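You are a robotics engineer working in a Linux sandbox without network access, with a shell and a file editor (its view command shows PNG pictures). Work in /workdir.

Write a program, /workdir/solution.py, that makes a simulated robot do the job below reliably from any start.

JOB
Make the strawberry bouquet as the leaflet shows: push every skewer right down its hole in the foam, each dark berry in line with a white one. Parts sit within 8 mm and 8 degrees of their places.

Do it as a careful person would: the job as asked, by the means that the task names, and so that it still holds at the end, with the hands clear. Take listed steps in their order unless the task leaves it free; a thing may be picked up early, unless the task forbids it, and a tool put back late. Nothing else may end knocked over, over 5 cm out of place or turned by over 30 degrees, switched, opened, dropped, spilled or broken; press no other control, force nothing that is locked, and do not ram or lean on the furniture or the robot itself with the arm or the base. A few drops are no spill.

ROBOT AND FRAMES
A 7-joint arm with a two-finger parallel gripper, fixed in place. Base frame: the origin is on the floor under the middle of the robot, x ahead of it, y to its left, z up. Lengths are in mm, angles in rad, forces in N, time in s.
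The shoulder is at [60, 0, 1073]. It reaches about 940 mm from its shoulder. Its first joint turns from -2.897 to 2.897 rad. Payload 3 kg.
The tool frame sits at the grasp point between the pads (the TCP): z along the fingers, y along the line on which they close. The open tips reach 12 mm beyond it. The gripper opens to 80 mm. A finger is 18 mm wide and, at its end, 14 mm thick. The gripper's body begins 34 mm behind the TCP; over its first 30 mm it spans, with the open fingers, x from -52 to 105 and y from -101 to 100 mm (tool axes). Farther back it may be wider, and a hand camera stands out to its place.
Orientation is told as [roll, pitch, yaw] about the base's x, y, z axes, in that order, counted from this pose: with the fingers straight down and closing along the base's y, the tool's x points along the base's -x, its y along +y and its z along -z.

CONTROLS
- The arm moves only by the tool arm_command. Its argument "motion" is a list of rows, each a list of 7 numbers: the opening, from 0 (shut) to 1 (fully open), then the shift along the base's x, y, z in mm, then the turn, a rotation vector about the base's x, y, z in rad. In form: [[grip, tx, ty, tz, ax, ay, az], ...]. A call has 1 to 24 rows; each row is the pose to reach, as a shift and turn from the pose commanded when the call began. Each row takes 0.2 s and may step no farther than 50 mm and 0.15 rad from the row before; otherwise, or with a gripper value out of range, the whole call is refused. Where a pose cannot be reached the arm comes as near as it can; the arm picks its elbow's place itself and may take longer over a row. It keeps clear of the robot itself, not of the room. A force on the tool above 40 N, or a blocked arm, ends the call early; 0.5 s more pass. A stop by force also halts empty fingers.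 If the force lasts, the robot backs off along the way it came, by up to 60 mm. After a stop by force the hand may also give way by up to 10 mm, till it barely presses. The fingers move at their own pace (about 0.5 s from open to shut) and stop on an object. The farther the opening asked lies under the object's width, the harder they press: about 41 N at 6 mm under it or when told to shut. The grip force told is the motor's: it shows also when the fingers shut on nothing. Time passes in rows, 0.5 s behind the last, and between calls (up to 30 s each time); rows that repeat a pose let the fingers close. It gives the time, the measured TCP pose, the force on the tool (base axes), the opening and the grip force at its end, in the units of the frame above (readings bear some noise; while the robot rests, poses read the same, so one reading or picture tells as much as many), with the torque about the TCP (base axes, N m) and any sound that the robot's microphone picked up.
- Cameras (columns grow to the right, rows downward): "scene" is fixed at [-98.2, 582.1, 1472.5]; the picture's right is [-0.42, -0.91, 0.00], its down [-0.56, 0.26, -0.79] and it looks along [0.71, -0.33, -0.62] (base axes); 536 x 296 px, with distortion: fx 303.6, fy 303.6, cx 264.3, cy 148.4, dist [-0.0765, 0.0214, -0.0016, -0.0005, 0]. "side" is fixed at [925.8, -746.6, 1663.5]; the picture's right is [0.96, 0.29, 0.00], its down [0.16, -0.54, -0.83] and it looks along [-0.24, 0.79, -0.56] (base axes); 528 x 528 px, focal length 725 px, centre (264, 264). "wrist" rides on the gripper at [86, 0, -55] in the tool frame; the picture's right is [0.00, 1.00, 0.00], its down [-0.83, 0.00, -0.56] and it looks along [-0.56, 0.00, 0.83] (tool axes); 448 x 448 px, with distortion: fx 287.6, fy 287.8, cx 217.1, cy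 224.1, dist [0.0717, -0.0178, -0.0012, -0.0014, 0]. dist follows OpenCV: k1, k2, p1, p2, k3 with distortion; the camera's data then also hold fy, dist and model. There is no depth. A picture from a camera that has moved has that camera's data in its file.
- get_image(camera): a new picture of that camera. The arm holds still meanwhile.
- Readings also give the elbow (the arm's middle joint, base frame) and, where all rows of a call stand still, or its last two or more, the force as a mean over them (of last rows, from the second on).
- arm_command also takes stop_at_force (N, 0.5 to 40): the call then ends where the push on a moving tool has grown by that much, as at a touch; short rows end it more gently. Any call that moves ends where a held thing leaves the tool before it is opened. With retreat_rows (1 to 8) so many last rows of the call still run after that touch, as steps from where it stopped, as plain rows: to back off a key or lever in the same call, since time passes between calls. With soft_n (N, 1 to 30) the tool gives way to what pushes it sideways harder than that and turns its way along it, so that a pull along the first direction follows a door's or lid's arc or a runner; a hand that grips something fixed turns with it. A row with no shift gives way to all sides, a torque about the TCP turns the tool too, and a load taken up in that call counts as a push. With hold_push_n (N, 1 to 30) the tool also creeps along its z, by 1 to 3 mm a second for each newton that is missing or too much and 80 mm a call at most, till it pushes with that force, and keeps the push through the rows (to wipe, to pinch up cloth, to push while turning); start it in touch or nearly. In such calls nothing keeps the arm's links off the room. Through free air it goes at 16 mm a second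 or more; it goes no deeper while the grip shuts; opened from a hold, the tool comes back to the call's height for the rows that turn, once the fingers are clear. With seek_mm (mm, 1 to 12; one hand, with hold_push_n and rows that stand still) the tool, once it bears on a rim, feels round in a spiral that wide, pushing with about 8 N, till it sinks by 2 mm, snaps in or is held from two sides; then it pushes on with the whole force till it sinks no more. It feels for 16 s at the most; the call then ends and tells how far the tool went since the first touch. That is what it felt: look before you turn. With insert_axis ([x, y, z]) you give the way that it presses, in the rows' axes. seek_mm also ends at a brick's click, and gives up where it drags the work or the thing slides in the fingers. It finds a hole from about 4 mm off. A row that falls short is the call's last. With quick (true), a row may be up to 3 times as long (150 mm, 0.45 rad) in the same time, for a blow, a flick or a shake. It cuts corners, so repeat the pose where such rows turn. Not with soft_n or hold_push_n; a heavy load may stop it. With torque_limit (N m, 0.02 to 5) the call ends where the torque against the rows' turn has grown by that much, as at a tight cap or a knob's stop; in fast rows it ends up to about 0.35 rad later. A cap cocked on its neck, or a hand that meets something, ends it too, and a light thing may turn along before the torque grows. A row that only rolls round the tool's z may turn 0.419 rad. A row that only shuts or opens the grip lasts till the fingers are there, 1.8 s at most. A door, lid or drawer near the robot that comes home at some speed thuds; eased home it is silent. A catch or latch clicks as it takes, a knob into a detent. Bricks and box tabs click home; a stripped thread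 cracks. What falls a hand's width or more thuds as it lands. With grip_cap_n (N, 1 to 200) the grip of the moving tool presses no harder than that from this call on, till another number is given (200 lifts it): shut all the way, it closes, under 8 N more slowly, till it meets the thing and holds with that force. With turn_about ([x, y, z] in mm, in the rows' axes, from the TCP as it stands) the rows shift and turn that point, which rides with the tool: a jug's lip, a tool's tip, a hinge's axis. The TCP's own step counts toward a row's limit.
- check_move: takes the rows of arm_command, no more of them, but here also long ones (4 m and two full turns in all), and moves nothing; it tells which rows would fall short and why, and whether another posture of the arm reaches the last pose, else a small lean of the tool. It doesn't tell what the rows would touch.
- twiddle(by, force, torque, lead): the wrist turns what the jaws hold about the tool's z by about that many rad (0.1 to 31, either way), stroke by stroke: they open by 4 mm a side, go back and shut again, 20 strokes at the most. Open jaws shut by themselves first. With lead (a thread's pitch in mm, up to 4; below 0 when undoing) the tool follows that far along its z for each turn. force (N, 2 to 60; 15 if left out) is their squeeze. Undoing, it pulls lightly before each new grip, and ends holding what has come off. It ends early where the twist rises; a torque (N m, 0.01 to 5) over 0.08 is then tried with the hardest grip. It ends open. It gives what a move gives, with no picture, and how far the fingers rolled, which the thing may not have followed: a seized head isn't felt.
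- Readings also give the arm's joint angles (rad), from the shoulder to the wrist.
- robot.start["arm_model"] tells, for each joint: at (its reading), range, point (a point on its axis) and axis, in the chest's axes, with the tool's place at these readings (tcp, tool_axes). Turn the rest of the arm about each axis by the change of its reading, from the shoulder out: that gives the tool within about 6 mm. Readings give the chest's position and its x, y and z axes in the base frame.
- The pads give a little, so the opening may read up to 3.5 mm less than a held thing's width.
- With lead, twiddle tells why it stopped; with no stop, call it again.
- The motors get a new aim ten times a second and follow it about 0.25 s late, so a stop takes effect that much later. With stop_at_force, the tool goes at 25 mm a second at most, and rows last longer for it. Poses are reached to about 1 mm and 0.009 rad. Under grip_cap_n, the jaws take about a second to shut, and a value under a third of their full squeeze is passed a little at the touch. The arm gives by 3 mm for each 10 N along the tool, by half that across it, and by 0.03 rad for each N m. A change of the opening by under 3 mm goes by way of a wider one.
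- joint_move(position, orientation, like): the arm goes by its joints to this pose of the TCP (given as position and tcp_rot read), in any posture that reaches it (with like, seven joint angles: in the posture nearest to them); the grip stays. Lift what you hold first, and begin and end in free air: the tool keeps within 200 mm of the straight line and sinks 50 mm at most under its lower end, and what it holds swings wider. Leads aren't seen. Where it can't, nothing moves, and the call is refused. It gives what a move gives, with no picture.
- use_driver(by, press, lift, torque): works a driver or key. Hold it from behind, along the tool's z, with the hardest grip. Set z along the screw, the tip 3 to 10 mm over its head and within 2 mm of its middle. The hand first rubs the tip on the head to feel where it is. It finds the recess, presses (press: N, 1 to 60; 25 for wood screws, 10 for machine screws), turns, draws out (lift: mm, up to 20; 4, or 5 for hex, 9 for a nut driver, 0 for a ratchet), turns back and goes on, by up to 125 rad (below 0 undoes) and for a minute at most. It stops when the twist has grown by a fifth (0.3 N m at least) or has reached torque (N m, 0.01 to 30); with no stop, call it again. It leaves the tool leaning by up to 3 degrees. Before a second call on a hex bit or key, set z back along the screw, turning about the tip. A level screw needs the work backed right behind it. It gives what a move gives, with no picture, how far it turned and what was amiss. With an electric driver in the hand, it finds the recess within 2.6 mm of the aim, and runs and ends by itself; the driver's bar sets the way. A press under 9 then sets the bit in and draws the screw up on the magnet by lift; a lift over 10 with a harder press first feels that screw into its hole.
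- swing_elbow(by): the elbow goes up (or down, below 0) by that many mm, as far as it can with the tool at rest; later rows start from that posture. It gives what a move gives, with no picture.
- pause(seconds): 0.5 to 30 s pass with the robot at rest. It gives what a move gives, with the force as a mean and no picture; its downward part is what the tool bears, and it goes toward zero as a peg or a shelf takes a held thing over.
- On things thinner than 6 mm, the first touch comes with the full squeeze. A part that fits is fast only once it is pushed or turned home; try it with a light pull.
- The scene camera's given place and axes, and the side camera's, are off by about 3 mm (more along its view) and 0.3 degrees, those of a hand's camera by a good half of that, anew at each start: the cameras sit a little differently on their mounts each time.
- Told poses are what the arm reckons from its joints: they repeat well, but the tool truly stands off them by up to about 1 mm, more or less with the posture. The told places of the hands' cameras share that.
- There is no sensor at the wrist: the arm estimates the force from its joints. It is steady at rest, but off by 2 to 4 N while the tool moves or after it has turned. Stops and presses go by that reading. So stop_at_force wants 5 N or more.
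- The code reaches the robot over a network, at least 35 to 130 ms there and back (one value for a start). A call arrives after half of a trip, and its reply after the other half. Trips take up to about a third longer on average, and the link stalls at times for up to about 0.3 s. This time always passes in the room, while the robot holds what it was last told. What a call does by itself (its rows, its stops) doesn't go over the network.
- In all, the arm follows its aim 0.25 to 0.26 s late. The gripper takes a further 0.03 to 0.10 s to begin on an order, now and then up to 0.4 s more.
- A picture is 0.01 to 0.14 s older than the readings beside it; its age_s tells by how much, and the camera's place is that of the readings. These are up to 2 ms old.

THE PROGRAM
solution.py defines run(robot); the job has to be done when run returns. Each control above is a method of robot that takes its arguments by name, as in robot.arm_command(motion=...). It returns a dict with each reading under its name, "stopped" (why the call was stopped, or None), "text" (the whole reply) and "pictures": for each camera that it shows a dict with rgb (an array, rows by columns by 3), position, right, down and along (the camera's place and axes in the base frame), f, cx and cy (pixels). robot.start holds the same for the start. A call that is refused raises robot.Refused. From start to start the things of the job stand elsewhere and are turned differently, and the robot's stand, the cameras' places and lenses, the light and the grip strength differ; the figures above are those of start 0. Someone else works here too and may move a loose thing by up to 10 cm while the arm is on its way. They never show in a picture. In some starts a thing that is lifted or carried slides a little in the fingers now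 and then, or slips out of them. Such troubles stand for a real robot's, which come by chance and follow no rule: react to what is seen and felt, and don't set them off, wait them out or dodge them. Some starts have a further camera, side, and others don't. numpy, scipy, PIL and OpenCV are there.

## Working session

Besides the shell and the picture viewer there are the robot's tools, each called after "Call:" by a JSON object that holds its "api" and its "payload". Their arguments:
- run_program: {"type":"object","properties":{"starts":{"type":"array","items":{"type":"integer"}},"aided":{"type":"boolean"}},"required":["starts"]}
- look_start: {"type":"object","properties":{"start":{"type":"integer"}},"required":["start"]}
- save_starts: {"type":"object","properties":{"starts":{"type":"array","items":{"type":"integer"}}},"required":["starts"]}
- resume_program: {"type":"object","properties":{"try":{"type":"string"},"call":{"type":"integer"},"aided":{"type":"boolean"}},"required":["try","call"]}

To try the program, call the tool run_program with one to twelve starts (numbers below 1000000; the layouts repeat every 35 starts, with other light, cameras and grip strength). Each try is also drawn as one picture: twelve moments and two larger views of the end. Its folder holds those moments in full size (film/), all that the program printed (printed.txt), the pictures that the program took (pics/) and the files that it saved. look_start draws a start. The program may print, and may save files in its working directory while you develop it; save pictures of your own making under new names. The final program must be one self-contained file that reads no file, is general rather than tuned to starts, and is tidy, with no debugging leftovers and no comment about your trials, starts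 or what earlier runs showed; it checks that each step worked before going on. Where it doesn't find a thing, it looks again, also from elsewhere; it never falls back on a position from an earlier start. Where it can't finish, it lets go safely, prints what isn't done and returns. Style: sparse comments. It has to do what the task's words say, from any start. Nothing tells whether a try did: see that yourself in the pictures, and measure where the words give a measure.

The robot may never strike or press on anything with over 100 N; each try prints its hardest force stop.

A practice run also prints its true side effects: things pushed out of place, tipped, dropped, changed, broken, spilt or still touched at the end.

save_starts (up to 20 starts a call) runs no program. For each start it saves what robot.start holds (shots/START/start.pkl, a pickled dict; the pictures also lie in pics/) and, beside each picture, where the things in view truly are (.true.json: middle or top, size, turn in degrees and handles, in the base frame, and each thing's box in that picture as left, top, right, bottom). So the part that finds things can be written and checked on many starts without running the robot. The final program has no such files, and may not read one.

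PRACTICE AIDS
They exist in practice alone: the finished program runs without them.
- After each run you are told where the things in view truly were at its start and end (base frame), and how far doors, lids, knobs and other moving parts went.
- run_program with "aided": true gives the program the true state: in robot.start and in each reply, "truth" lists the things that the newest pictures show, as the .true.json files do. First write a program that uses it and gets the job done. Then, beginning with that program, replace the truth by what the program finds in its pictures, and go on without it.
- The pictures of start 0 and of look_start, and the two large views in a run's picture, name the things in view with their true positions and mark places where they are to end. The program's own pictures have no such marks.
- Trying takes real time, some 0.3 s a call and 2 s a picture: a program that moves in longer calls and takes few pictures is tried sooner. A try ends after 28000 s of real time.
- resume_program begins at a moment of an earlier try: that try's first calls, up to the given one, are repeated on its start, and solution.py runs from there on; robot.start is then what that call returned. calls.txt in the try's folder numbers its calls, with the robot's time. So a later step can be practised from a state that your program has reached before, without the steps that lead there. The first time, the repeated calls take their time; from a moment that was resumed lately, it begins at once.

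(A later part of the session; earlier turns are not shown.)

```bash
cd /workdir && cat mk.sh && wc -l src/*.py && cat src/e_job.py
```

```text
cd /workdir; cat src/[a-f]_*.py > solution.py; [ "$1" = final ] || cat src/x_log.py >> solution.py; python3 -c "import ast;ast.parse(open('solution.py').read())"
  171 src/a_geom.py
  252 src/b_plan.py
  212 src/c_view.py
  234 src/d_find.py
  580 src/e_job.py
  145 src/x_aided.py
   15 src/x_fault.py
   72 src/x_log.py
   14 src/x_t.py
 1695 total
LIFT, HOVER, ENTRY = 56.0, 8.0, 8.0
GRIP_FORCE = 18
PATIENCE = 5  # setbacks in a row before giving up
# Ways to look at a thing: the tool's lean away from the robot and to the left, and its roll.
OUTLOOKS = ((0, 0, 0.0), (0.3, 0.2, -1.5), (0.1, -0.3, 1.4), (0.35, 0, -3.0), (-0.25, 0, 0.0), (0.1, 0.4, -0.7))


@dataclass(eq=False)
class Option:
    """A way to take or place a skewer; short is how far above its seat the fingers must let go."""
    cost: float
    spin: float
    short: float = 0.0


class Bench:
    """What is known of the pot, the stands and the skewers, and the choice of grasps among them."""

    def __init__(self, planner):
        self.planner = planner
        self.pot, self.stands, self.filled = None, [], set()

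    @property
    def table(self):
        return self.pot.centre[2] - FOAM_HEIGHT

    def free_holes(self, kind):
        return [hole for hole, entry in enumerate(HOLES) if entry[0] == kind and hole not in self.filled]

    def stocked(self, kind=None):
        return [(stand, slot) for stand in self.stands for slot in stand.stock if kind in (None, stand.stock[slot])]

    def skewers(self, without=None):
        return ([self.pot.seat(hole) for hole in self.filled if hole != without]
                + [stand.seat(slot, stand.stock[slot]) for stand, slot in self.stocked() if (stand, slot) != without])

    def heads(self, without=None):
        return np.vstack([NO_BALLS] + [balls_at(s.below_top([20]), 27) if s.kind == "heart" else s.head_balls()
                                       for s in self.skewers(without)])

    def balls(self, without=None):
        return np.vstack([thing.balls() for thing in (self.pot, *self.stands, *self.skewers(without))])

    def options(self, target, held, balls, opening, rises):
        """For each feasible spin about the target: its strain, and the gaps at these rises along the axis."""
        spins = np.zeros(1) if target.kind == "heart" else np.radians(np.arange(0, 360, 10))
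        P, R = target.tool_poses(held, spins)
        strain = np.maximum(self.planner.strain(P, R), self.planner.strain(P + rises[-1] * target.axis, R, 12))
        keep = np.isfinite(strain)
        gaps = np.zeros((0, len(rises))) if not keep.any() else np.stack(
            [self.planner.clearance(P[keep] + rise * target.axis, R[keep], balls, opening) for rise in rises], 1)
        return spins[keep], strain[keep], gaps

    def best_pick(self, target, held, balls):
        spins, strain, gaps = self.options(target, held, balls, WIDTH[target.kind] + 18, [0, LIFT])
        gaps = gaps.min(1)
        costs = strain + 0.7 * np.maximum(18 - gaps, 0) + 2 * np.maximum(6 - gaps, 0)
        return min((Option(c, s) for c, s, gap in zip(costs, spins, gaps) if gap > 1),
                   key=lambda o: o.cost, default=None)

    def best_put(self, hole, held, balls):
        depth = hole_depth(hole)
        rises = [0, depth - 27, depth - 18, depth + HOVER]
        spins, strain, gaps = self.options(self.pot.seat(hole), held, balls, WIDTH[held.kind] + 10, rises)
        gaps = np.minimum.accumulate(gaps[:, ::-1], 1)[:, :0:-1]
        costs = strain[:, None] + np.maximum(13 - gaps, 0) + 2 * np.maximum(6 - gaps, 0) + [0, 8, 12]
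        return min((Option(costs[i, j], spins[i], rises[j]) for i, j in np.argwhere(gaps > 0)),
                   key=lambda o: o.cost, default=None)

    def choose(self, kind, variety):
        """The next skewer of this kind, its grasp, the spin to take it at and its hole; the hardest first."""
        places, holes = self.stocked(kind), self.free_holes(kind)
        if not places:
            raise Setback(f"no {kind} skewer is to be seen in the stands")
        costs, plans = np.full((len(places), len(holes)), 1e4), {}
        all_balls, others = self.balls(), [self.balls(place) for place in places]
        in_view = np.degrees(np.arcsin(95 / (LENGTH[kind] - WAIST[kind])))
        for lean in np.arange(-20, in_view - 4, 5):
            awkward = 0.06 * abs(lean) + 0.6 * max(lean - in_view + 13, -10 - lean, 0)
            awkward += variety * self.planner.random.random()
            for side in (1, -1) if kind == "heart" else (1,):
                held = gripped(kind, np.radians(lean), side)
                picks = [self.best_pick(stand.seat(slot, kind), held, balls)
                         for (stand, slot), balls in zip(places, others)]
                puts = [self.best_put(hole, held, all_balls) for hole in holes]
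                for i, j in np.ndindex(costs.shape):
                    if picks[i] and puts[j] and awkward + picks[i].cost + puts[j].cost < costs[i, j]:
                        costs[i, j] = awkward + picks[i].cost + puts[j].cost
                        plans[i, j] = places[i], held, picks[i].spin, holes[j]
        pairs = [pair for pair in zip(*linear_sum_assignment(costs)) if pair in plans]
        if not pairs:
            raise Setback(f"no {kind} skewer can be taken to a free hole")
        return plans[max(pairs, key=lambda pair: costs[pair] + 5 * variety * self.planner.random.random())]

    def reach_for(self, hole, skewer):
        """The tool's pose for grasping a skewer that stands in this hole."""
        balls = self.balls(hole)
        grasps = [gripped(skewer.kind, np.radians(lean), side) for lean in range(-20, 45, 10) for side in (1, -1)]
        ways = [(option, held) for held in grasps if (option := self.best_put(hole, held, balls))]
        if not ways:
            raise Setback(f"a {skewer.kind} skewer in the foam is out of reach")
        option, held = min(ways, key=lambda way: way[0].cost)
        return skewer.tool_poses(held, option.spin)

    def plainness(self, eyes, tips):
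        """How far the lines of sight through a held tip pass from all that could hide or mimic it."""
        pot, ring = self.pot, heading(np.arange(48) * np.pi / 24)
        clutter = [self.heads() + [0, 0, 0, 3], balls_at(pot.mouths(), MOUTH_RADIUS + 1)]
        clutter += [balls_at(pot.centre + (RIM_RADIUS - 2) * ring + rise * UP, 7) for rise in (4, -14)]
        clutter += [stand.balls() + [0, 0, 0, 10] for stand in self.stands]
        clutter += [balls_at(s.below_top(np.arange(45, LENGTH[s.kind] - 42, 6)), 3) for s in self.skewers()]
        ways = tips - eyes
        foam, table = (eyes + ways * (z - eyes[:, 2:]) / np.minimum(ways[:, 2:], -1)
                       for z in (pot.centre[2], self.table))
        ends = np.where(np.linalg.norm(foam - pot.centre, axis=1, keepdims=True) < RIM_RADIUS, foam, table)
        astray = np.linalg.norm((ends - pot.centre)[:, :2], axis=1)
        return sight_gap(eyes, ends, np.vstack(clutter)), astray


class Job:
    def __init__(self, robot):
        self.robot, self.arm = robot, Arm(robot)
        model, chest = robot.start["arm_model"], np.array(robot.start["chest position"], float)
        self.planner = Planner(chest + np.array(model["point"][1]) @ np.array(robot.start["chest axes"]))
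        self.bench = Bench(self.planner)
        self.mount, self.cast = np.zeros(6), None
        self.held = None  # the skewer in the fingers, in the tool's frame
        self.grip_record = None  # a view and the opening when its head's place there was last known
        self.origin = None  # the stand and slot that it came from

    # Moving and looking

    def look(self):
        return View(self.robot.get_image(camera="wrist")["pictures"]["wrist"], self.mount, self.cast)

    def expect(self, moved):
        if self.held and self.arm.width < WIDTH[self.held.kind] / 3:
            kind, self.held = self.held.kind, None
            raise Setback(f"the {kind} skewer left the fingers")
        if not moved:
            raise Setback(f"the arm fell short ({self.arm.reply['stopped'] or 'out of reach'})")

    def go(self, p, R, needed=True):
        arm, bench = self.arm, self.bench
        balls, floor = (bench.balls(), bench.pot.centre[2] + 8) if bench.pot else (np.zeros((1, 4)), 0)
        path = self.planner.path(arm.aim, (p, R), balls, floor, max(arm.opening, arm.width), self.held)
        if path:
            self.expect(arm.travel(*path))
        elif needed:
            raise Setback("there is no clear way for the hand")

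    def slide(self, p, R, skewer, rises, step, **options):
        """Moves along the skewer's axis between two rises above the pose (p, R)."""
        rises = np.linspace(*rises, int(abs(rises[1] - rises[0]) / step) + 2)
        poses = [self.planner.within_reach(p + rise * skewer.axis, R, skewer.tip + rise * skewer.axis)
                 for rise in rises]
        return self.arm.follow(self.arm.steps_to(*poses[0], step) + poses[1:], **options)

    def look_at(self, target, distance, outlook, margin=30):
        """Takes the camera at least this far from the target, clear of everything, and looks."""
        out = unit((target - self.planner.shoulder) * [1, 1, 0])
        z = outlook[0] * out + outlook[1] * np.cross(UP, out) - UP
        for extra in range(0, 300, 15):
            p, R = self.planner.viewpoint(target, distance + extra, z, np.clip(outlook[2], -3.1, 1.6))
            if not self.bench.pot or self.planner.clearance(p[None], R[None], self.bench.balls(), 80,
                                                            self.held)[0] > margin:
                break
        self.go(p, R, needed=False)
        if not self.held and np.linalg.norm(self.arm.p - p) < 10:
            self.arm.raise_elbow(bearing_of(self.planner.wrist(p, R[:, 2])[0] - self.planner.shoulder))
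        return self.look()

    def in_the_way(self, without=None):
        balls = [self.bench.heads(without), pad_balls(self.arm.p, self.arm.R, self.arm.width)]
        return np.vstack(balls + ([self.held.placed(self.arm.p, self.arm.R).balls()] if self.held else []))

    # Finding the pot, the stands and the skewers

    def survey(self):
        base, bench = self.planner.shoulder, self.bench
        for turn, radius in ((25, 680), (-20, 680), (65, 680), (-60, 680), (5, 520), (45, 520), (-40, 520)):
            view = self.look_at(base + radius * heading(np.radians(turn)) - 300 * UP, 620, OUTLOOKS[0])
            bench.pot = find_pot(view, (base[2] - 320, base[2] - 120))
            if bench.pot:
                break
        else:
            raise Setback("the pot is nowhere to be seen")
        sightings, views = [(view, *sight_holes(view, bench.pot, NO_BALLS))], [view]
        for outlook in OUTLOOKS[2], OUTLOOKS[4], OUTLOOKS[1], OUTLOOKS[3]:
            views.append(self.look_at(bench.pot.centre, 270, outlook))
            pot = find_pot(views[-1], bench.pot.centre[2] + np.array([-40, 40]))
            if pot:
                sightings.append((views[-1], *sight_holes(views[-1], self.settle_pot(pot), NO_BALLS)))
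        if len(sightings) < 4:
            raise Setback("the pot's holes don't show from enough sides")
        bench.pot, self.mount = calibrate(sightings, bench.pot)
        self.cast = np.median([view.cast for view in views], axis=0)
        self.find_stands(views)
        # The heart faces the robot across the line of the stands.
        left, right = (f(bench.stands, key=lambda s: bearing_of(s.centre - base)) for f in (max, min))
        line = bearing_of(right.centre - left.centre)
        bench.pot.yaw = line + wrap(bench.pot.yaw - line, np.pi / 2)
        for stand in bench.stands:
            stand.yaw = line + wrap(stand.yaw - line, np.pi)

    def settle_pot(self, pot):
        pot.yaw = self.bench.pot.yaw + wrap(pot.yaw - self.bench.pot.yaw, np.pi / 2)
        self.bench.pot = pot
        return pot

    def find_stands(self, views):
        bench = self.bench
        bench.stands, level = [], bench.table + STAND_SIZE[2]
        offset = bench.pot.centre - self.planner.shoulder
        further = [self.planner.shoulder + rotation(turn * UP) @ offset for turn in (0.45, -0.45, 0.9, -0.9, 0)]

        def is_new(block):
            return all(np.linalg.norm(block.centre - s.centre) > STAND_SIZE[1] for s in bench.stands)

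        while len(bench.stands) < 2:
            if not views and not further:
                raise Setback("the two stands are nowhere to be seen")
            view = views.pop(0) if views else self.look_at(further.pop(0), 520, OUTLOOKS[0])
            for block in wooden_blocks(view, level):
                stand = track_stand(view, block, NO_BALLS)
                if stand and is_new(stand):
                    bench.stands.append(stand)

    def watch_stand(self, stand, outlook):
        """Looks at a stand and brings its place up to date."""
        for attempt, outlook in enumerate((outlook, *OUTLOOKS)):
            view = self.look_at(stand.centre + 60 * UP, 340 + 40 * attempt, outlook, 60)
            blocks = [b for b in wooden_blocks(view, stand.centre[2]) if np.linalg.norm(b.centre - stand.centre) < 170]
            for guess in (stand, *blocks):
                found = track_stand(view, guess, self.in_the_way() if guess is stand else NO_BALLS)
                if found:
                    stand.centre, stand.yaw = found.centre, stand.yaw + wrap(found.yaw - stand.yaw, np.pi)
                    return view
        raise Setback("a stand is no longer to be seen")

    def take_stock(self):
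        """Finds which skewer is in which slot, from more and more sides until none is missing."""
        bench, fits = self.bench, {}
        wanted = {kind: len(bench.free_holes(kind)) for kind in ORDER}
        for count, outlook in enumerate(OUTLOOKS, 1):
            for stand in bench.stands[::(-1) ** count]:
                view = self.watch_stand(stand, outlook)
                for slot in range(len(SLOTS)):
                    for kind in filter(wanted.get, ORDER):
                        fit = locate_head(view, stand.seat(slot, kind), np.eye(3), [(-4, 4), (-4, 4), (-.5, .5)],
                                          pad_balls(self.arm.p, self.arm.R, self.arm.width))[1]
                        fits.setdefault((stand, slot, kind), []).append(fit)
                stand.stock = {}
            scores = {key: np.median(values) if count > 2 else min(values) for key, values in fits.items()}
            for stand, slot, kind in sorted(scores, key=scores.get, reverse=True):
                if scores[stand, slot, kind] > 0.3 and len(bench.stocked(kind)) < wanted[kind]:
                    stand.stock.setdefault(slot, kind)
            if count > 1 and len(bench.stocked()) == sum(wanted.values()):
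                return

    def follow_pot(self, view, least=4):
        pot = track_pot(view, self.bench.pot, self.in_the_way(), least)
        return pot and self.settle_pot(pot)

    def watch_pot(self, roll):
< truncated lines 278-284 >
...ew, bench.pot.centre[2] + np.array([-20, 20]))
            if pot:
                pot.centre = view.on_level(view.project(pot.centre), bench.pot.centre[2])[0]
                self.settle_pot(pot)
                if self.follow_pot(view):
                    return view
        raise Setback("the pot is no longer to be seen")

    # One skewer

    def take(self, place, held, spin):
        arm, (stand, slot), kind = self.arm, place, held.kind
        arm.opening = WIDTH[kind] + 18
        target = stand.seat(slot, kind)
        roll = self.planner.roll(*target.tool_poses(held, spin))
        self.watch_stand(stand, (0.2 - 0.2 * np.cos(roll), 0, roll))
        if np.linalg.norm(stand.seat(slot, kind).tip - target.tip) > 6:
            raise Setback("the stand has moved")
        target = stand.seat(slot, kind)
        p, R = target.tool_poses(held, spin)
        self.go(*self.planner.within_reach(p + LIFT * UP, R, target.tip + LIFT * UP))
        shift, fit = locate_head(self.look(), target, np.eye(3), [(-9, 9), (-9, 9), (-.7, .7)], self.in_the_way(place))
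        if fit < 0.3:
            raise Setback(f"the {kind} skewer is not in its slot")
        target.axis = unit(target.waist + shift - target.tip)
        p = p + shift
        self.expect(self.slide(p, R, target, (LIFT, 0), 12))
        arm.grip(0, grip_cap_n=GRIP_FORCE)
        if abs(arm.width - WIDTH[kind]) > 5:
            raise Setback(f"the fingers missed the {kind} skewer")
        self.held, self.grip_record = target.seen_from(arm.p, arm.R), (self.look(), arm.width)
        self.held.tip[1] -= self.held.waist[1]
        self.origin = place
        del stand.stock[slot]
        self.expect(self.slide(p, R, target, (0, LIFT), 10))
        self.measure_head(self.look())
        sunk = stand.centre[2] + 12 - self.held.placed(arm.p, arm.R).tip[2]
        if sunk > 0:
            self.expect(self.slide(p, R, target, (LIFT, LIFT + sunk), 10))

    def measure_head(self, view):
        """Finds the held head anew if it has moved in the fingers."""
        arm, (before, width) = self.arm, self.grip_record
        skewer = self.held.placed(arm.p, arm.R)
        if head_drift(before, view, skewer) < 4.5 and abs(arm.width - width) < 0.7:
            return
        shift, fit = locate_head(view, skewer, frame(skewer.axis, arm.R[:, 1]).T, [(-1.4, 1.4), (-3, 3), (-20, 10)],
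                                 pad_balls(arm.p, arm.R, arm.width))
        if fit > 0.25:
            self.held = replace(self.held, tip=self.held.tip + shift @ arm.R)

    def measure_held(self, view):
        """Brings the held skewer's place in the fingers up to date; False if its tip doesn't show plainly."""
        arm = self.arm
        for _ in range(2):
            self.measure_head(view)
            skewer, shown = trace_stick(view, self.held.placed(arm.p, arm.R))
            if not shown or self.bench.plainness(view.eye[None], skewer.tip[None])[0][0] < 1.5:
                return False
            self.held = skewer.seen_from(arm.p, arm.R)
        return True

    def stage(self, p, R, attempt):
        """A pose near (p, R) from which the whole held stick shows, its tip against a plain ground."""
        span = np.r_[-130:-40:18, -40:41:8, 58:131:18]
        shifts = np.stack(np.meshgrid(span, span, [5, 25, 60, 110]), -1).reshape(-1, 3)
        P, held = p + shifts, self.held
        P = P[(self.planner.stretch(P, R) < SPAN) & np.isfinite(self.planner.strain(P, R))]
        if not len(P):
            return p, R
        eyes, Rs = P + R @ CAMERA_PLACE, np.broadcast_to(R, (len(P), 3, 3))
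        plain, astray = self.bench.plainness(eyes, P + R @ held.tip)
        shown = np.min([sight_gap(eyes, P + R @ point, self.bench.heads())
                        for point in held.below_top(np.linspace(50, LENGTH[held.kind], 7))], 0)
        gap = self.planner.clearance(P, Rs, self.bench.balls(), self.arm.width, held)
        wanted = 9 + 6 * attempt
        merit = (np.minimum(np.minimum(plain, shown - 2), wanted) + 2 * np.minimum(gap, 10)
                 - 0.05 * np.linalg.norm(P - p, axis=1) - 0.03 * np.maximum(astray - 150, 0))
        return P[merit.argmax()], R

    def plan_put(self, hole):
        """The hole, if need be another one, and the best way to it with the skewer as it now lies in the fingers."""
        balls = self.bench.balls()
        for hole in sorted(self.bench.free_holes(self.held.kind), key=lambda h: h != hole):
            option = self.bench.best_put(hole, self.held, balls)
            if option:
                return hole, option
        raise Setback(f"the {self.held.kind} skewer can't be brought to a hole")

    def over_hole(self, hole, spin):
        seat = self.bench.pot.seat(hole)
        p, R = seat.tool_poses(self.held, spin)
        rise = (hole_depth(hole) + HOVER) * seat.axis
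        return self.planner.within_reach(p + rise, R, seat.tip + rise)

    def insert(self, hole):
        arm, bench = self.arm, self.bench
        hole, option = self.plan_put(hole)
        roll = self.planner.roll(*self.over_hole(hole, option.spin))
        self.measure_held(self.watch_pot(roll))
        unseen = 0
        for _ in range(10):
            hole, option = self.plan_put(hole)
            expected = self.held
            self.go(*self.stage(*self.over_hole(hole, option.spin), unseen), needed=False)
            staged = self.look()
            if not self.measure_held(staged):
                unseen += 1
                continue
            if np.linalg.norm(self.held.tip - expected.tip) > 6:
                continue
            pot_seen = self.follow_pot(staged, 3)
            self.go(*self.over_hole(hole, option.spin))
            hovering = self.look()
            if not (self.follow_pot(hovering, 3) or pot_seen):
                before = bench.pot
                self.watch_pot(roll)
                if np.linalg.norm(bench.pot.mouths() - before.mouths(), axis=1).max() > 2:
                    continue
                self.go(*self.over_hole(hole, option.spin))
                hovering = self.look()
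            skewer = self.held.placed(arm.p, arm.R)
            if head_drift(staged, hovering, skewer) > 0.9:
                continue

            seat, depth = bench.pot.seat(hole), hole_depth(hole)
            p, R = seat.tool_poses(self.held, option.spin)
            if self.enter(p, R, seat, (depth + HOVER, depth - ENTRY), hovering):
                return self.push_home(hole, p, R, option.short)
            self.expect(self.slide(p, R, seat, (self.rise(seat), depth + HOVER), 5))
        raise Setback(f"the {self.held.kind} skewer doesn't find its hole")

    def enter(self, p, R, seat, rises, hovering):
        """Leads the tip into a hole; False if it meets something, which stops the hand or shifts the head."""
        arm = self.arm
        lag = self.held.placed(*arm.aim).tip - self.held.placed(arm.p, arm.R).tip
        free = self.slide(p + 0.7 * lag, R, seat, rises, 4, stop_at_force=8)
        self.expect(True)
        return free and head_drift(hovering, self.look(), self.held.placed(arm.p, arm.R)) < 3.5

    def rise(self, seat):
        return (self.held.placed(*self.arm.aim).tip - seat.tip) @ seat.axis

    def push_home(self, hole, p, R, short):
        arm, seat, depth = self.arm, self.bench.pot.seat(hole), hole_depth(hole)
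        self.slide(p, R, seat, (depth - ENTRY, short or -3), 5, stop_at_force=16)
        rise, self.held = self.rise(seat), None
        arm.grip(WIDTH[seat.kind] + 10)
        self.bench.filled.add(hole)
        self.expect(self.slide(p, R, seat, (rise, max(depth + HOVER, rise + 44)), 10))
        if not self.press_down(hole, rise > 2):
            self.inspect([hole])

    def is_home(self, view, hole):
        """Whether the skewer is right down in its hole; None if its head doesn't show."""
        seat = self.bench.pot.seat(hole)
        shift, fit = locate_head(view, seat, frame(seat.axis, view.eye - seat.tip).T,
                                 [(-2, 2), (-seat.play, seat.play), (-seat.play, 42)], self.in_the_way(hole))
        return bool(shift @ seat.axis < seat.play + 1) if fit > 0.3 else None

    def press_down(self, hole, anyway):
        """Presses a skewer down with the shut fingertips for as long as it stands high; True once it is home."""
        arm, seat, back = self.arm, self.bench.pot.seat(hole), self.arm.aim
        p, R = seat.below_top(0) - 12 * back[1][:, 2], back[1]
        start = (back[0] - p) @ seat.axis
        home = not anyway and self.is_home(self.look(), hole)
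        for force in (10, 14, 18):
            if home is not False:
                break
            arm.grip(0)
            self.slide(p, R, seat, (start, -2), 5, stop_at_force=force)
            self.expect(self.slide(p, R, seat, ((arm.aim[0] - p) @ seat.axis, start), 10))
            arm.opening = WIDTH[seat.kind] + 10
            self.expect(arm.line(*back))
            home = self.is_home(self.look(), hole)
        return home

    def put_back(self):
        """Lowers the held skewer into the slot that it came from."""
        arm, bench, (stand, slot) = self.arm, self.bench, self.origin
        if self.held.placed(arm.p, arm.R).tip[2] < stand.centre[2]:
            return
        self.measure_held(self.watch_stand(stand, OUTLOOKS[0]))
        for attempt in range(4):
            seat = stand.seat(slot, self.held.kind)
            if attempt:
                self.expect(arm.line(arm.aim[0] + (LIFT - self.rise(seat)) * UP, arm.aim[1], step=5))
            option = bench.best_pick(seat, self.held, bench.balls())
            if not option:
                raise Setback(f"the {seat.kind} skewer can't be brought back to its slot")
            p, R = seat.tool_poses(self.held, option.spin)
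            self.go(*self.stage(p + 2 * LIFT * UP, R, attempt), needed=False)
            self.measure_held(self.look())
            p, R = seat.tool_poses(self.held, option.spin)
            self.go(*self.planner.within_reach(p + LIFT * UP, R, seat.tip + LIFT * UP))
            hovering = self.look()
            p = p + slot_offset(hovering, seat.tip + SLOT_DEPTH * UP)
            if self.enter(p, R, seat, (LIFT, SLOT_DEPTH - ENTRY), hovering):
                self.slide(p, R, seat, (SLOT_DEPTH - ENTRY, 0), 5, stop_at_force=10)
                return

    def let_go(self):
        """Puts back what is held, opens the fingers and draws the hand back along them."""
        try:
            if self.held:
                self.put_back()
        except Setback as setback:
            print(f"Setback: {setback}.")
        self.held = None
        self.arm.grip(max(self.arm.width + 10, 46))
        p, R = self.arm.aim
        self.arm.line(*self.planner.within_reach(p - 30 * R[:, 2] + 20 * UP, R, p), step=10)

    # The whole bouquet

    def inspect(self, holes):
        """Looks from several sides whether these skewers are right down, and presses those in doubt."""
        bench, verdicts = self.bench, {hole: [] for hole in holes}
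        for roll in (1.3, 0.0, -1.5, -2.9):
            view = self.watch_pot(roll)
            for hole in list(verdicts):
                verdicts[hole].append(self.is_home(view, hole))
                if verdicts[hole].count(True) == 2:
                    del verdicts[hole]
            if not verdicts:
                return
        for hole, seen in verdicts.items():
            seat = bench.pot.seat(hole)
            p, R = bench.reach_for(hole, seat)
            rise = (LIFT + 20) * seat.axis
            self.arm.opening = WIDTH[seat.kind] + 10
            self.go(*self.planner.within_reach(p + rise, R, seat.tip + rise))
            seen.append(self.press_down(hole, False in seen))
            if set(seen) == {None}:
                bench.filled.remove(hole)
            if True not in seen:
                raise Setback(f"a {seat.kind} skewer is not down in its hole")

    def measure_heart(self):
        """The heart's turn from the front, as two views from above agree on it."""
        turns = []
        for distance, roll in ((210, -3.0), (260, -2.7), (180, -3.1), (310, -2.9)):
            seat = self.bench.pot.seat(0)
            outlook = (-0.4 * np.cos(roll), 0.4 * np.sin(roll), roll)
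            turn = heart_turn(self.look_at(seat.waist, distance, outlook), seat)
            if turn is not None:
                if any(abs(turn - other) < np.radians(3) for other in turns):
                    return turn
                turns.append(turn)
        raise Setback("the heart doesn't show plainly")

    def straighten_heart(self):
        """Turns the heart in its hole if it doesn't face the front."""
        arm, bench = self.arm, self.bench
        for _ in range(3):
            turn, seat = self.measure_heart(), bench.pot.seat(0)
            if abs(turn) < np.radians(5):
                return
            turned = replace(seat, across=rotation(turn * UP) @ seat.across)
            p, R = bench.reach_for(0, turned)
            arm.opening = WIDTH["heart"] + 18
            self.go(*self.planner.within_reach(p + LIFT * UP, R, seat.tip))
            self.expect(self.slide(p, R, seat, (LIFT, 0), 10))
            arm.grip(0, grip_cap_n=GRIP_FORCE)
            p, R = seat.tool_poses(turned.seen_from(p, R), 0.0)
            arm.line(p, R, step=4)
            arm.grip(WIDTH["heart"] + 18)
            self.expect(self.slide(p, R, seat, (0, LIFT), 10))
        raise Setback("the heart doesn't face the front")

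    def build(self, variety):
        """Takes the bouquet from whatever state it is in to its end; variety shuffles the first choice."""
        bench = self.bench
        if len(bench.stands) < 2:
            self.survey()
        if len(bench.filled) < len(HOLES):
            self.take_stock()
        for kind in ORDER:
            while bench.free_holes(kind):
                place, held, spin, hole = bench.choose(kind, variety)
                self.take(place, held, spin)
                self.insert(hole)
                variety = 0
        self.inspect(bench.filled)
        self.straighten_heart()

    def stand_clear(self):
        if self.bench.pot:
            self.arm.opening = 80
            with suppress(Setback):
                self.look_at(self.bench.pot.centre, 450, OUTLOOKS[3], 120)


def run(robot):
    job, most, setbacks = Job(robot), 0, 0
    while setbacks < PATIENCE:
        try:
            job.build(variety=3 * max(setbacks - 1, 0))
            print("The bouquet is finished.")
            break
        except (Setback, robot.Refused) as setback:
            print(f"Setback: {setback}.")
            job.let_go()
            setbacks = 1 if len(job.bench.filled) > most else setbacks + 1
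            most = max(most, len(job.bench.filled))
    else:
        missing = [f"{len(holes)} {kind}" for kind in ORDER if (holes := job.bench.free_holes(kind))]
        print(f"Not done: {', '.join(missing)} not in the foam." if missing else "Not done: the last check fails.")
    job.stand_clear()
```

```bash
cd /workdir && cat src/a_geom.py src/b_plan.py
```

```text
"""Builds the strawberry bouquet: heart, white, pink and dark berries, in the leaflet's order."""
from contextlib import suppress
from dataclasses import dataclass, field, replace

import cv2
import numpy as np
from scipy.optimize import least_squares, linear_sum_assignment
from scipy.spatial import cKDTree
from scipy.spatial.transform import Rotation

UP = np.array([0.0, 0.0, 1.0])
DOWNWARD = np.diag([-1.0, 1.0, -1.0])

# Sizes of the parts, in mm.
ORDER = ("heart", "white", "pink", "dark")
LENGTH = {"heart": 242.0, "white": 201.0, "pink": 166.0, "dark": 166.0}
WAIST = {"heart": 15.0, "white": 28.0, "pink": 28.0, "dark": 28.0}
WIDTH = {"heart": 55.0, "white": 35.5, "pink": 35.5, "dark": 35.5}
BERRY_PROFILE = np.array([(-1.7, 0), (-0.8, 4.2), (1.3, 7.7), (4.8, 10.6), (9.3, 13.1), (14.5, 15.5),
                          (19.7, 17.2), (25, 18.3), (30, 18.4), (35, 17.6), (39, 15.2), (41.2, 11), (42.5, 4)])
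HEART_PROFILE = np.array([(4, 6), (3, 13), (5, 20), (11, 24), (19, 24), (27, 19), (35, 12), (43, 4)], float)
FOAM_HEIGHT, RIM_HEIGHT, RIM_RADIUS = 128.0, 138.0, 74.0
STICK_RADIUS, MOUTH_RADIUS, HOLE_DROP = 1.75, 5.25, 46.0
STAND_SIZE = np.array([200.0, 124.0, 46.0])
SLOT_DEPTH = 40.0
SLOTS = np.array([(x, y) for x in (-75, 0, 75) for y in (-40, 40)] + [(-37.5, 0), (37.5, 0)])
# Kind, radius, bearing and outward tilt of each hole in the foam.
HOLES = [("heart", 0.0, 0.0, 0.0)] + [
    (kind, radius, np.radians(first + 90 * k), np.radians(tilt))
    for kind, radius, first, tilt in (("white", 26, 45, 14), ("pink", 50, 0, 26), ("dark", 50, 45, 26))
    for k in range(4)]

# The arm: link lengths, the shortest and longest shoulder-to-wrist span and the last joint's usable range.
UPPER_ARM, FOREARM, FOREARM_KINK = 326.6, 392.8, 0.212
FLANGE, WRIST_OFFSET = 207.0, 88.0
FOLDED, SPAN = 300.0, 715.0
ROLL_RANGE = (-3.36, 1.8)
PAD = np.array([0.0, 0.0, 3.5])
CAMERA_PLACE = np.array([85.1, 0.0, -55.6])
NO_BALLS = np.zeros((0, 4))


def unit(v):
    v = np.asarray(v, float)
    return v / np.maximum(np.linalg.norm(v, axis=-1, keepdims=True), 1e-9)


def dot(a, b):
    return (a * b).sum(-1)


def heading(angle):
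    return np.stack([np.cos(angle), np.sin(angle), np.zeros_like(angle)], -1)


def frame(z, x):
    """Axes (as columns) with the given z, and x as near to the given one as can be."""
    z = unit(z)
    x = unit(x - z * dot(z, x)[..., None])
    return np.stack(np.broadcast_arrays(x, np.cross(z, x), z), -1)


def wrap(angle, period):
    return (angle + period / 2) % period - period / 2


def bearing_of(v):
    return np.arctan2(v[1], v[0])


def rotation(vector):
    return Rotation.from_rotvec(vector).as_matrix()


def balls_at(points, radius):
    return np.c_[points, np.broadcast_to(radius, len(points))]


def gripped(kind, lean=0.0, side=1.0):
    """A skewer in the tool's frame, held by its waist, its tip leaning toward the camera's side."""
    axis = -np.array([np.sin(lean), 0, np.cos(lean)])
    return Skewer(kind, PAD - axis * (LENGTH[kind] - WAIST[kind]), axis, np.array([0, side, 0]))


@dataclass(eq=False)
class Skewer:
    """A berry pop or the heart pick; the axis runs from the tip to the head."""
    kind: str
    tip: np.ndarray
    axis: np.ndarray
    across: np.ndarray

    def below_top(self, depth):
        return self.tip + np.multiply.outer(LENGTH[self.kind] - np.asarray(depth, float), self.axis)

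    @property
    def waist(self):
        return self.below_top(WAIST[self.kind])

    @property
    def play(self):
        """How far its head can sway while it stands in a hole."""
        return 0.035 * (LENGTH[self.kind] - WAIST[self.kind])

    def placed(self, p, R):
        return Skewer(self.kind, p + R @ self.tip, R @ self.axis, R @ self.across)

    def seen_from(self, p, R):
        return self.placed(-R.T @ p, R.T)

    def tool_poses(self, held, spins):
        """The tool's poses that put a held skewer onto this one, turned about its axis by each spin."""
        R = frame(self.axis, self.across) @ rotation(np.multiply.outer(spins, UP)) @ frame(held.axis, held.across).T
        return self.tip - R @ held.tip, R

    def head_balls(self):
        if self.kind != "heart":
            return balls_at(self.below_top([8, 17, 29]), [9, 15, 18.5])
        middle, side = self.below_top(HEART_PROFILE[:, 0]), np.outer(HEART_PROFILE[:, 1], self.across)
        return balls_at(np.r_[middle + side, middle - side], 3.5)

    def balls(self):
        return np.r_[self.head_balls(), balls_at(self.below_top(np.arange(52, LENGTH[self.kind] - 50, 15)), 4)]


@dataclass(eq=False)
class Pot:
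    centre: np.ndarray  # middle of the foam's top
    yaw: float

    def mouths(self):
        radius, bearing = np.array([h[1:3] for h in HOLES]).T
        return self.centre + radius[:, None] * heading(self.yaw + bearing)

    def seat(self, hole):
        """The skewer that belongs in this hole, pushed right down."""
        kind, _, bearing, tilt = HOLES[hole]
        axis = np.sin(tilt) * heading(self.yaw + bearing) + np.cos(tilt) * UP
        return Skewer(kind, self.mouths()[hole] - axis * hole_depth(hole), axis, heading(self.yaw))

    def balls(self):
        ring = heading(np.arange(24) * np.pi / 12)
        rim = self.centre + RIM_RADIUS * ring + (RIM_HEIGHT - FOAM_HEIGHT - 4) * UP
        body = self.centre - np.outer([72, 100], UP)
        return np.r_[balls_at(rim, 4), balls_at(body, [68, 62])]


def hole_depth(hole):
    return HOLE_DROP / np.cos(HOLES[hole][3])


@dataclass(eq=False)
class Stand:
    centre: np.ndarray  # middle of the top face
    yaw: float
    stock: dict = field(default_factory=dict)  # the kind of skewer in each slot

    def at(self, local):
        return self.centre + np.asarray(local) @ frame(UP, heading(self.yaw)).T

    def corners(self):
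        return self.at(STAND_SIZE * [(x, y, z) for x in (-.5, .5) for y in (-.5, .5) for z in (0, -1)])

    def seat(self, slot, kind):
        return Skewer(kind, self.at([*SLOTS[slot], -SLOT_DEPTH]), UP, heading(self.yaw))

    def balls(self):
        grid = [(x, y, -20) for x in (-81, -40, 0, 40, 81) for y in (-43, 0, 43)]
        return balls_at(self.at(grid), 23)


def box_distance(x, y, z, half):
    x, y, z = np.abs(x) - half[0], np.abs(y) - half[1], np.abs(z) - half[2]
    outside = np.sqrt(np.maximum(x, 0) ** 2 + np.maximum(y, 0) ** 2 + np.maximum(z, 0) ** 2)
    return outside + np.minimum(np.maximum(np.maximum(x, y), z), 0)


def rod_distance(q, a, b, radius):
    """From points q (3, poses, points) to a rod whose ends are (3,) or (poses, 3)."""
    a, b = (np.atleast_2d(np.float32(end)).T[:, :, None] for end in (a, b))
    q, span = q - a, b - a
    t = np.clip((q * span).sum(0) / (span * span).sum(0), 0, 1)
    return np.sqrt(((q - t * span) ** 2).sum(0)) - radius


class Planner:
    """Reach, clearance and paths of the hand among obstacles that are given as balls."""

    def __init__(self, shoulder):
        self.shoulder = shoulder
        self.random = np.random.default_rng(0)

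    def wrist(self, P, z):
        """The wrist's centre, and the direction from it to the tool's axis."""
        flange = P - FLANGE * z
        out = frame(z, flange - self.shoulder)[..., 0]
        return flange - WRIST_OFFSET * out, out

    def stretch(self, P, R):
        return np.linalg.norm(self.wrist(P, R[..., 2])[0] - self.shoulder, axis=-1)

    def roll(self, P, R):
        return self.roll_from(self.wrist(P, R[..., 2])[1], R)

    @staticmethod
    def roll_from(out, R):
        middle = np.mean(ROLL_RANGE)
        return middle + wrap(np.arctan2(dot(out, R[..., 1]), -dot(out, R[..., 0])) - middle, 2 * np.pi)

    def axes(self, P, z, roll):
        out = self.wrist(P, z)[1]
        roll = np.asarray(roll)[..., None]
        return frame(z, -np.cos(roll) * out - np.sin(roll) * np.cross(z, out))

    def wrist_angles(self, P, R):
        """The last two joints' angles, with the elbow up."""
        z = R[..., 2]
        out = self.wrist(P, z)[1]
        for _ in range(3):
            span = P - FLANGE * z - WRIST_OFFSET * out - self.shoulder
            length = np.clip(np.linalg.norm(span, axis=-1, keepdims=True), 100, UPPER_ARM + FOREARM - 0.1)
            dip = np.arccos((length ** 2 + FOREARM ** 2 - UPPER_ARM ** 2) / (2 * length * FOREARM)) + FOREARM_KINK
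            forearm = np.cos(dip) * unit(span) - np.sin(dip) * frame(span, UP)[..., 0]
            side = frame(z, forearm)[..., 0]
            out = side * np.sign(dot(side, out))[..., None]
        return np.arctan2(dot(forearm, out), dot(forearm, z)), self.roll_from(out, R)

    def strain(self, P, R, slack=0.0):
        """How awkward each pose is for the arm; infinite where it is out of reach."""
        roll, (bend, twist), over = self.roll(P, R), self.wrist_angles(P, R), self.stretch(P, R) - SPAN
        fits = ((over < slack) & (over > FOLDED - SPAN) & (bend > -0.25)
                & (np.minimum(roll, twist) > ROLL_RANGE[0]) & (np.maximum(roll, twist) < ROLL_RANGE[1]))
        return np.where(fits, 0.4 * np.abs(roll + 0.6) + 15 * np.maximum(0.5 - bend, 0)
                        + 0.05 * np.maximum(over + 20, 0) + 0.7 * np.maximum(over, 0), np.inf)

    def within_reach(self, p, R, pivot):
        """The pose, tipped about the pivot toward the shoulder as far as the arm's reach demands."""
        for _ in range(150):
            if self.stretch(p, R) <= SPAN:
                break
            turn = rotation(0.003 * unit(np.cross(self.wrist(p, R[:, 2])[0] - pivot, self.shoulder - pivot)))
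            p, R = pivot + turn @ (p - pivot), turn @ R
        return p, R

    def viewpoint(self, target, distance, z, roll, slant=22):
        """The pose, pointing along z, whose camera has the target so many degrees off that direction."""
        sight = np.array([-np.sin(np.radians(slant)), 0, np.cos(np.radians(slant))])
        p = target + distance * UP
        for _ in range(4):
            R = self.axes(p, unit(z), roll)
            p = target - R @ (CAMERA_PLACE + distance * sight)
        return self.within_reach(p, R, target)

    def clearance(self, P, R, balls, opening, held=None):
        """For each pose, the gap between the balls and the hand, the forearm or the held skewer."""
        if len(P) > 200:
            return np.concatenate([self.clearance(P[i:i + 200], R[i:i + 200], balls, opening, held)
                                   for i in range(0, len(P), 200)])
        q = np.ascontiguousarray(((balls[:, :3] - P[:, None]) @ R).transpose(2, 0, 1), np.float32)
        x, y, z = q
        finger = np.abs(y) - np.float32(opening / 2)
        tapered = np.maximum(np.abs(x) - 0.19 * np.clip(-z - 34, 0, 70), 0)
        wrist, out = self.wrist(P, R[..., 2])
        back, left, wrist = (np.einsum("ni,nij->nj", v, R) for v in
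                             (unit(self.shoulder - wrist), np.cross(out, R[..., 2]), wrist - P))
        gaps = [box_distance(x, finger - 7, z - 3, (9, 7, 9)),
                box_distance(x, finger - 17, z + 20, (10, 9, 14)),
                box_distance(tapered, y, z + 81, (18.5, 102, 47)),
                box_distance(x + 41, y, z + 61.5, (11, 17, 18)),
                rod_distance(q, (92, -5, -65), (92, 5, -65), 17),
                rod_distance(q, (30, 0, -92), (85, 0, -72), 7),
                rod_distance(q, (0, 0, -135), (0, 0, -250), 48),
                rod_distance(q, wrist, wrist + 80 * left, 58),
                rod_distance(q, wrist + 80 * left, wrist + 250 * back + 40 * left, 52)]
        if held is not None:
            gaps.append(rod_distance(q, held.tip, held.waist, 2))
            gaps.append(rod_distance(q, held.waist, held.waist + held.axis, WIDTH[held.kind] / 2 + 1))
        return (np.minimum.reduce(gaps) - balls[:, 3]).min(1)

    def poses(self, knots):
        P, lean = knots[..., :3], knots[..., 3:5]
        z = unit(np.concatenate([lean, -np.ones_like(lean[..., :1])], -1))
        return P, self.axes(P, z, knots[..., 5])

    def path(self, start, goal, balls, floor, opening, held=None):
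        """Closely spaced poses from start to goal with their clearances, or None."""
        a, b = (np.r_[p, -R[:2, 2] / R[2, 2], self.roll(p, R)] for p, R in (start, goal))
        scale = np.array([1, 1, 1, 170, 170, 110])
        lowest = held.tip if held is not None else np.array([0, 0, 12.0])
        ends = self.poses(np.array([a, b]))
        end_gaps = self.clearance(*ends, balls, opening, held)
        shortest, longest = min(FOLDED, *self.stretch(*ends)) - 10, max(SPAN, *self.stretch(*ends)) + 0.5
        floor = min(floor, (ends[0] + ends[1] @ lowest)[:, 2].min() - 1)

        def judge(knots):
            P, R = self.poses(knots)
            gap = self.clearance(P, R, balls, opening, held)
            away = [np.linalg.norm(P - end[:3], axis=1) for end in (a, b)]
            wanted = np.minimum(np.minimum(*(min(g - 1, 12) + 0.12 * d for g, d in zip(end_gaps, away))), 30)
            stretch = self.stretch(P, R)
            beyond = (np.maximum(stretch - longest, 0) + np.maximum(shortest - stretch, 0)
                      + np.maximum(floor - (P + R @ lowest)[:, 2], 0))
            return np.maximum(wanted - gap, 0) + 3 * np.maximum(min(4, end_gaps.min()) - gap, 0), beyond, gap

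        def sample(vias, step):
            knots = [a, *vias, b]
            legs = [np.linspace(u, v, int(np.linalg.norm((v - u) * scale) / step) + 2)[1:]
                    for u, v in zip(knots, knots[1:])]
            return np.concatenate(legs)

        def cost(vias, step=12):
            near, beyond, _ = judge(sample(vias, step))
            fault = near + 3 * beyond
            length = np.linalg.norm(np.diff([a, *vias, b], axis=0) * scale, axis=1).sum()
            return fault.max() + 0.1 * fault.sum() + 0.002 * length, fault.max(), vias

        def raised(knot, other, rise, share):
            via = knot + share * (other - knot)
            via[2] = max(knot[2] + rise, via[2])
            for _ in range(10):
                if self.stretch(*self.poses(via)) < SPAN - 3:
                    break
                via[3:5] += 0.06 * unit(via[:2] - self.shoulder[:2])
            return via

        if cost(np.zeros((0, 6)), 3)[1] <= 1:
            knots = sample([], 3)
            return (*self.poses(knots), judge(knots)[2])
        rises = ((0, 0.3), (70, 0), (70, 0.15), (140, 0), (140, 0.15), (210, 0.05))
        guesses = sorted((cost(np.array([raised(a, b, *u), raised(b, a, *v)])) for u in rises for v in rises),
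                         key=lambda c: c[0])
        for attempt, best in enumerate(guesses[:8]):
            step = 12 if attempt == 0 else 6
            if best[1] > 1 or attempt:
                u, v = best[2]
                best = cost(np.array([(2 * a + u) / 3, u, (u + v) / 2, v, (v + 2 * b) / 3]), step)
            for _ in range(500):
                if best[1] <= 1:
                    break
                nudge = self.random.normal(size=best[2].shape) / scale * self.random.choice([4, 12, 35])
                nudge *= self.random.random((len(nudge), 1)) < 0.4
                best = min(best, cost(best[2] + nudge, step), key=lambda c: c[0])
            knots = sample(best[2], 3)
            _, beyond, gap = judge(knots)
            if beyond.max() < 1.5 and gap.min() > min(3, end_gaps.min() - 1.5):
                return (*self.poses(knots), gap)
        return None


class Setback(Exception):
    """A step did not work out."""


class Arm:
    """Moves the tool, keeping track of the commanded (aim) and the measured pose."""

    def __init__(self, robot):
        self.robot = robot
        self.read(robot.start)
        self.aim = (self.p, self.R)
        self.opening = self.width

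    def read(self, reply):
        self.reply = reply
        self.p = np.array(reply["position"], float)
        self.R = Rotation.from_euler("xyz", reply["tcp_rot"]).as_matrix() @ DOWNWARD
        self.force = np.array(reply["wrist_force"], float)
        self.width = reply["gripper_width"]

    def follow(self, poses, **options):
        """Runs through the poses, one a row; False if the arm was stopped or fell short."""
        for first in range(0, len(poses), 24):
            part = poses[first:first + 24]
            p0, R0 = self.aim
            rows = [[min(self.opening / 80, 1.0), *(p - p0), *Rotation.from_matrix(R @ R0.T).as_rotvec()]
                    for p, R in part]
            self.read(self.robot.arm_command(motion=np.array(rows).tolist(), **options))
            self.aim = part[-1]
            if self.reply["stopped"] or "out of reach" in self.reply["text"]:
                self.aim = (self.p, self.R)
                return False
        return True

    def steps_to(self, p, R, step):
        p0, R0 = self.aim
        turn = Rotation.from_matrix(R @ R0.T).as_rotvec()
        count = int(max(np.linalg.norm(p - p0) / step, np.linalg.norm(turn) / min(0.12, step / 150))) + 1
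        return [(p0 + share * (p - p0), rotation(share * turn) @ R0) for share in np.arange(1, count + 1) / count]

    def line(self, p, R, step=15.0, **options):
        return self.follow(self.steps_to(p, R, step), **options)

    def travel(self, P, R, gap, **options):
        """Follows a planned path, more slowly where it is tight."""
        P, R = np.r_[[self.aim[0]], P], np.r_[[self.aim[1]], R]
        turns = Rotation.from_matrix(R[1:] @ R[:-1].transpose(0, 2, 1)).magnitude()
        effort = np.maximum(np.linalg.norm(np.diff(P, axis=0), axis=1) / 44, turns / 0.13)
        effort /= np.clip(gap / 45, 0.22, 1)
        poses, spent = [], 0.0
        for k, more in enumerate(effort):
            if spent + more > 1:
                poses.append((P[k], R[k]))
                spent = 0.0
            spent += more
        return self.follow(poses + [(P[-1], R[-1])], **options)

    def grip(self, opening, **options):
        self.opening = opening
        return self.follow([self.aim] * 2, **options)

    def raise_elbow(self, bearing):
        """Brings a sagging elbow back over the line to the wrist; needs free air around the hand."""
        joints = list(self.reply["joint angles"])
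        if abs(joints[2]) > 0.45:
            joints[0], joints[2], joints[4] = float(bearing), 0.0, 0.0
            try:
                self.read(self.robot.joint_move(position=self.reply["position"],
                                                orientation=self.reply["tcp_rot"], like=joints))
            except self.robot.Refused:
                self.read(self.robot.swing_elbow(by=200))
            self.aim = (self.p, self.R)
```

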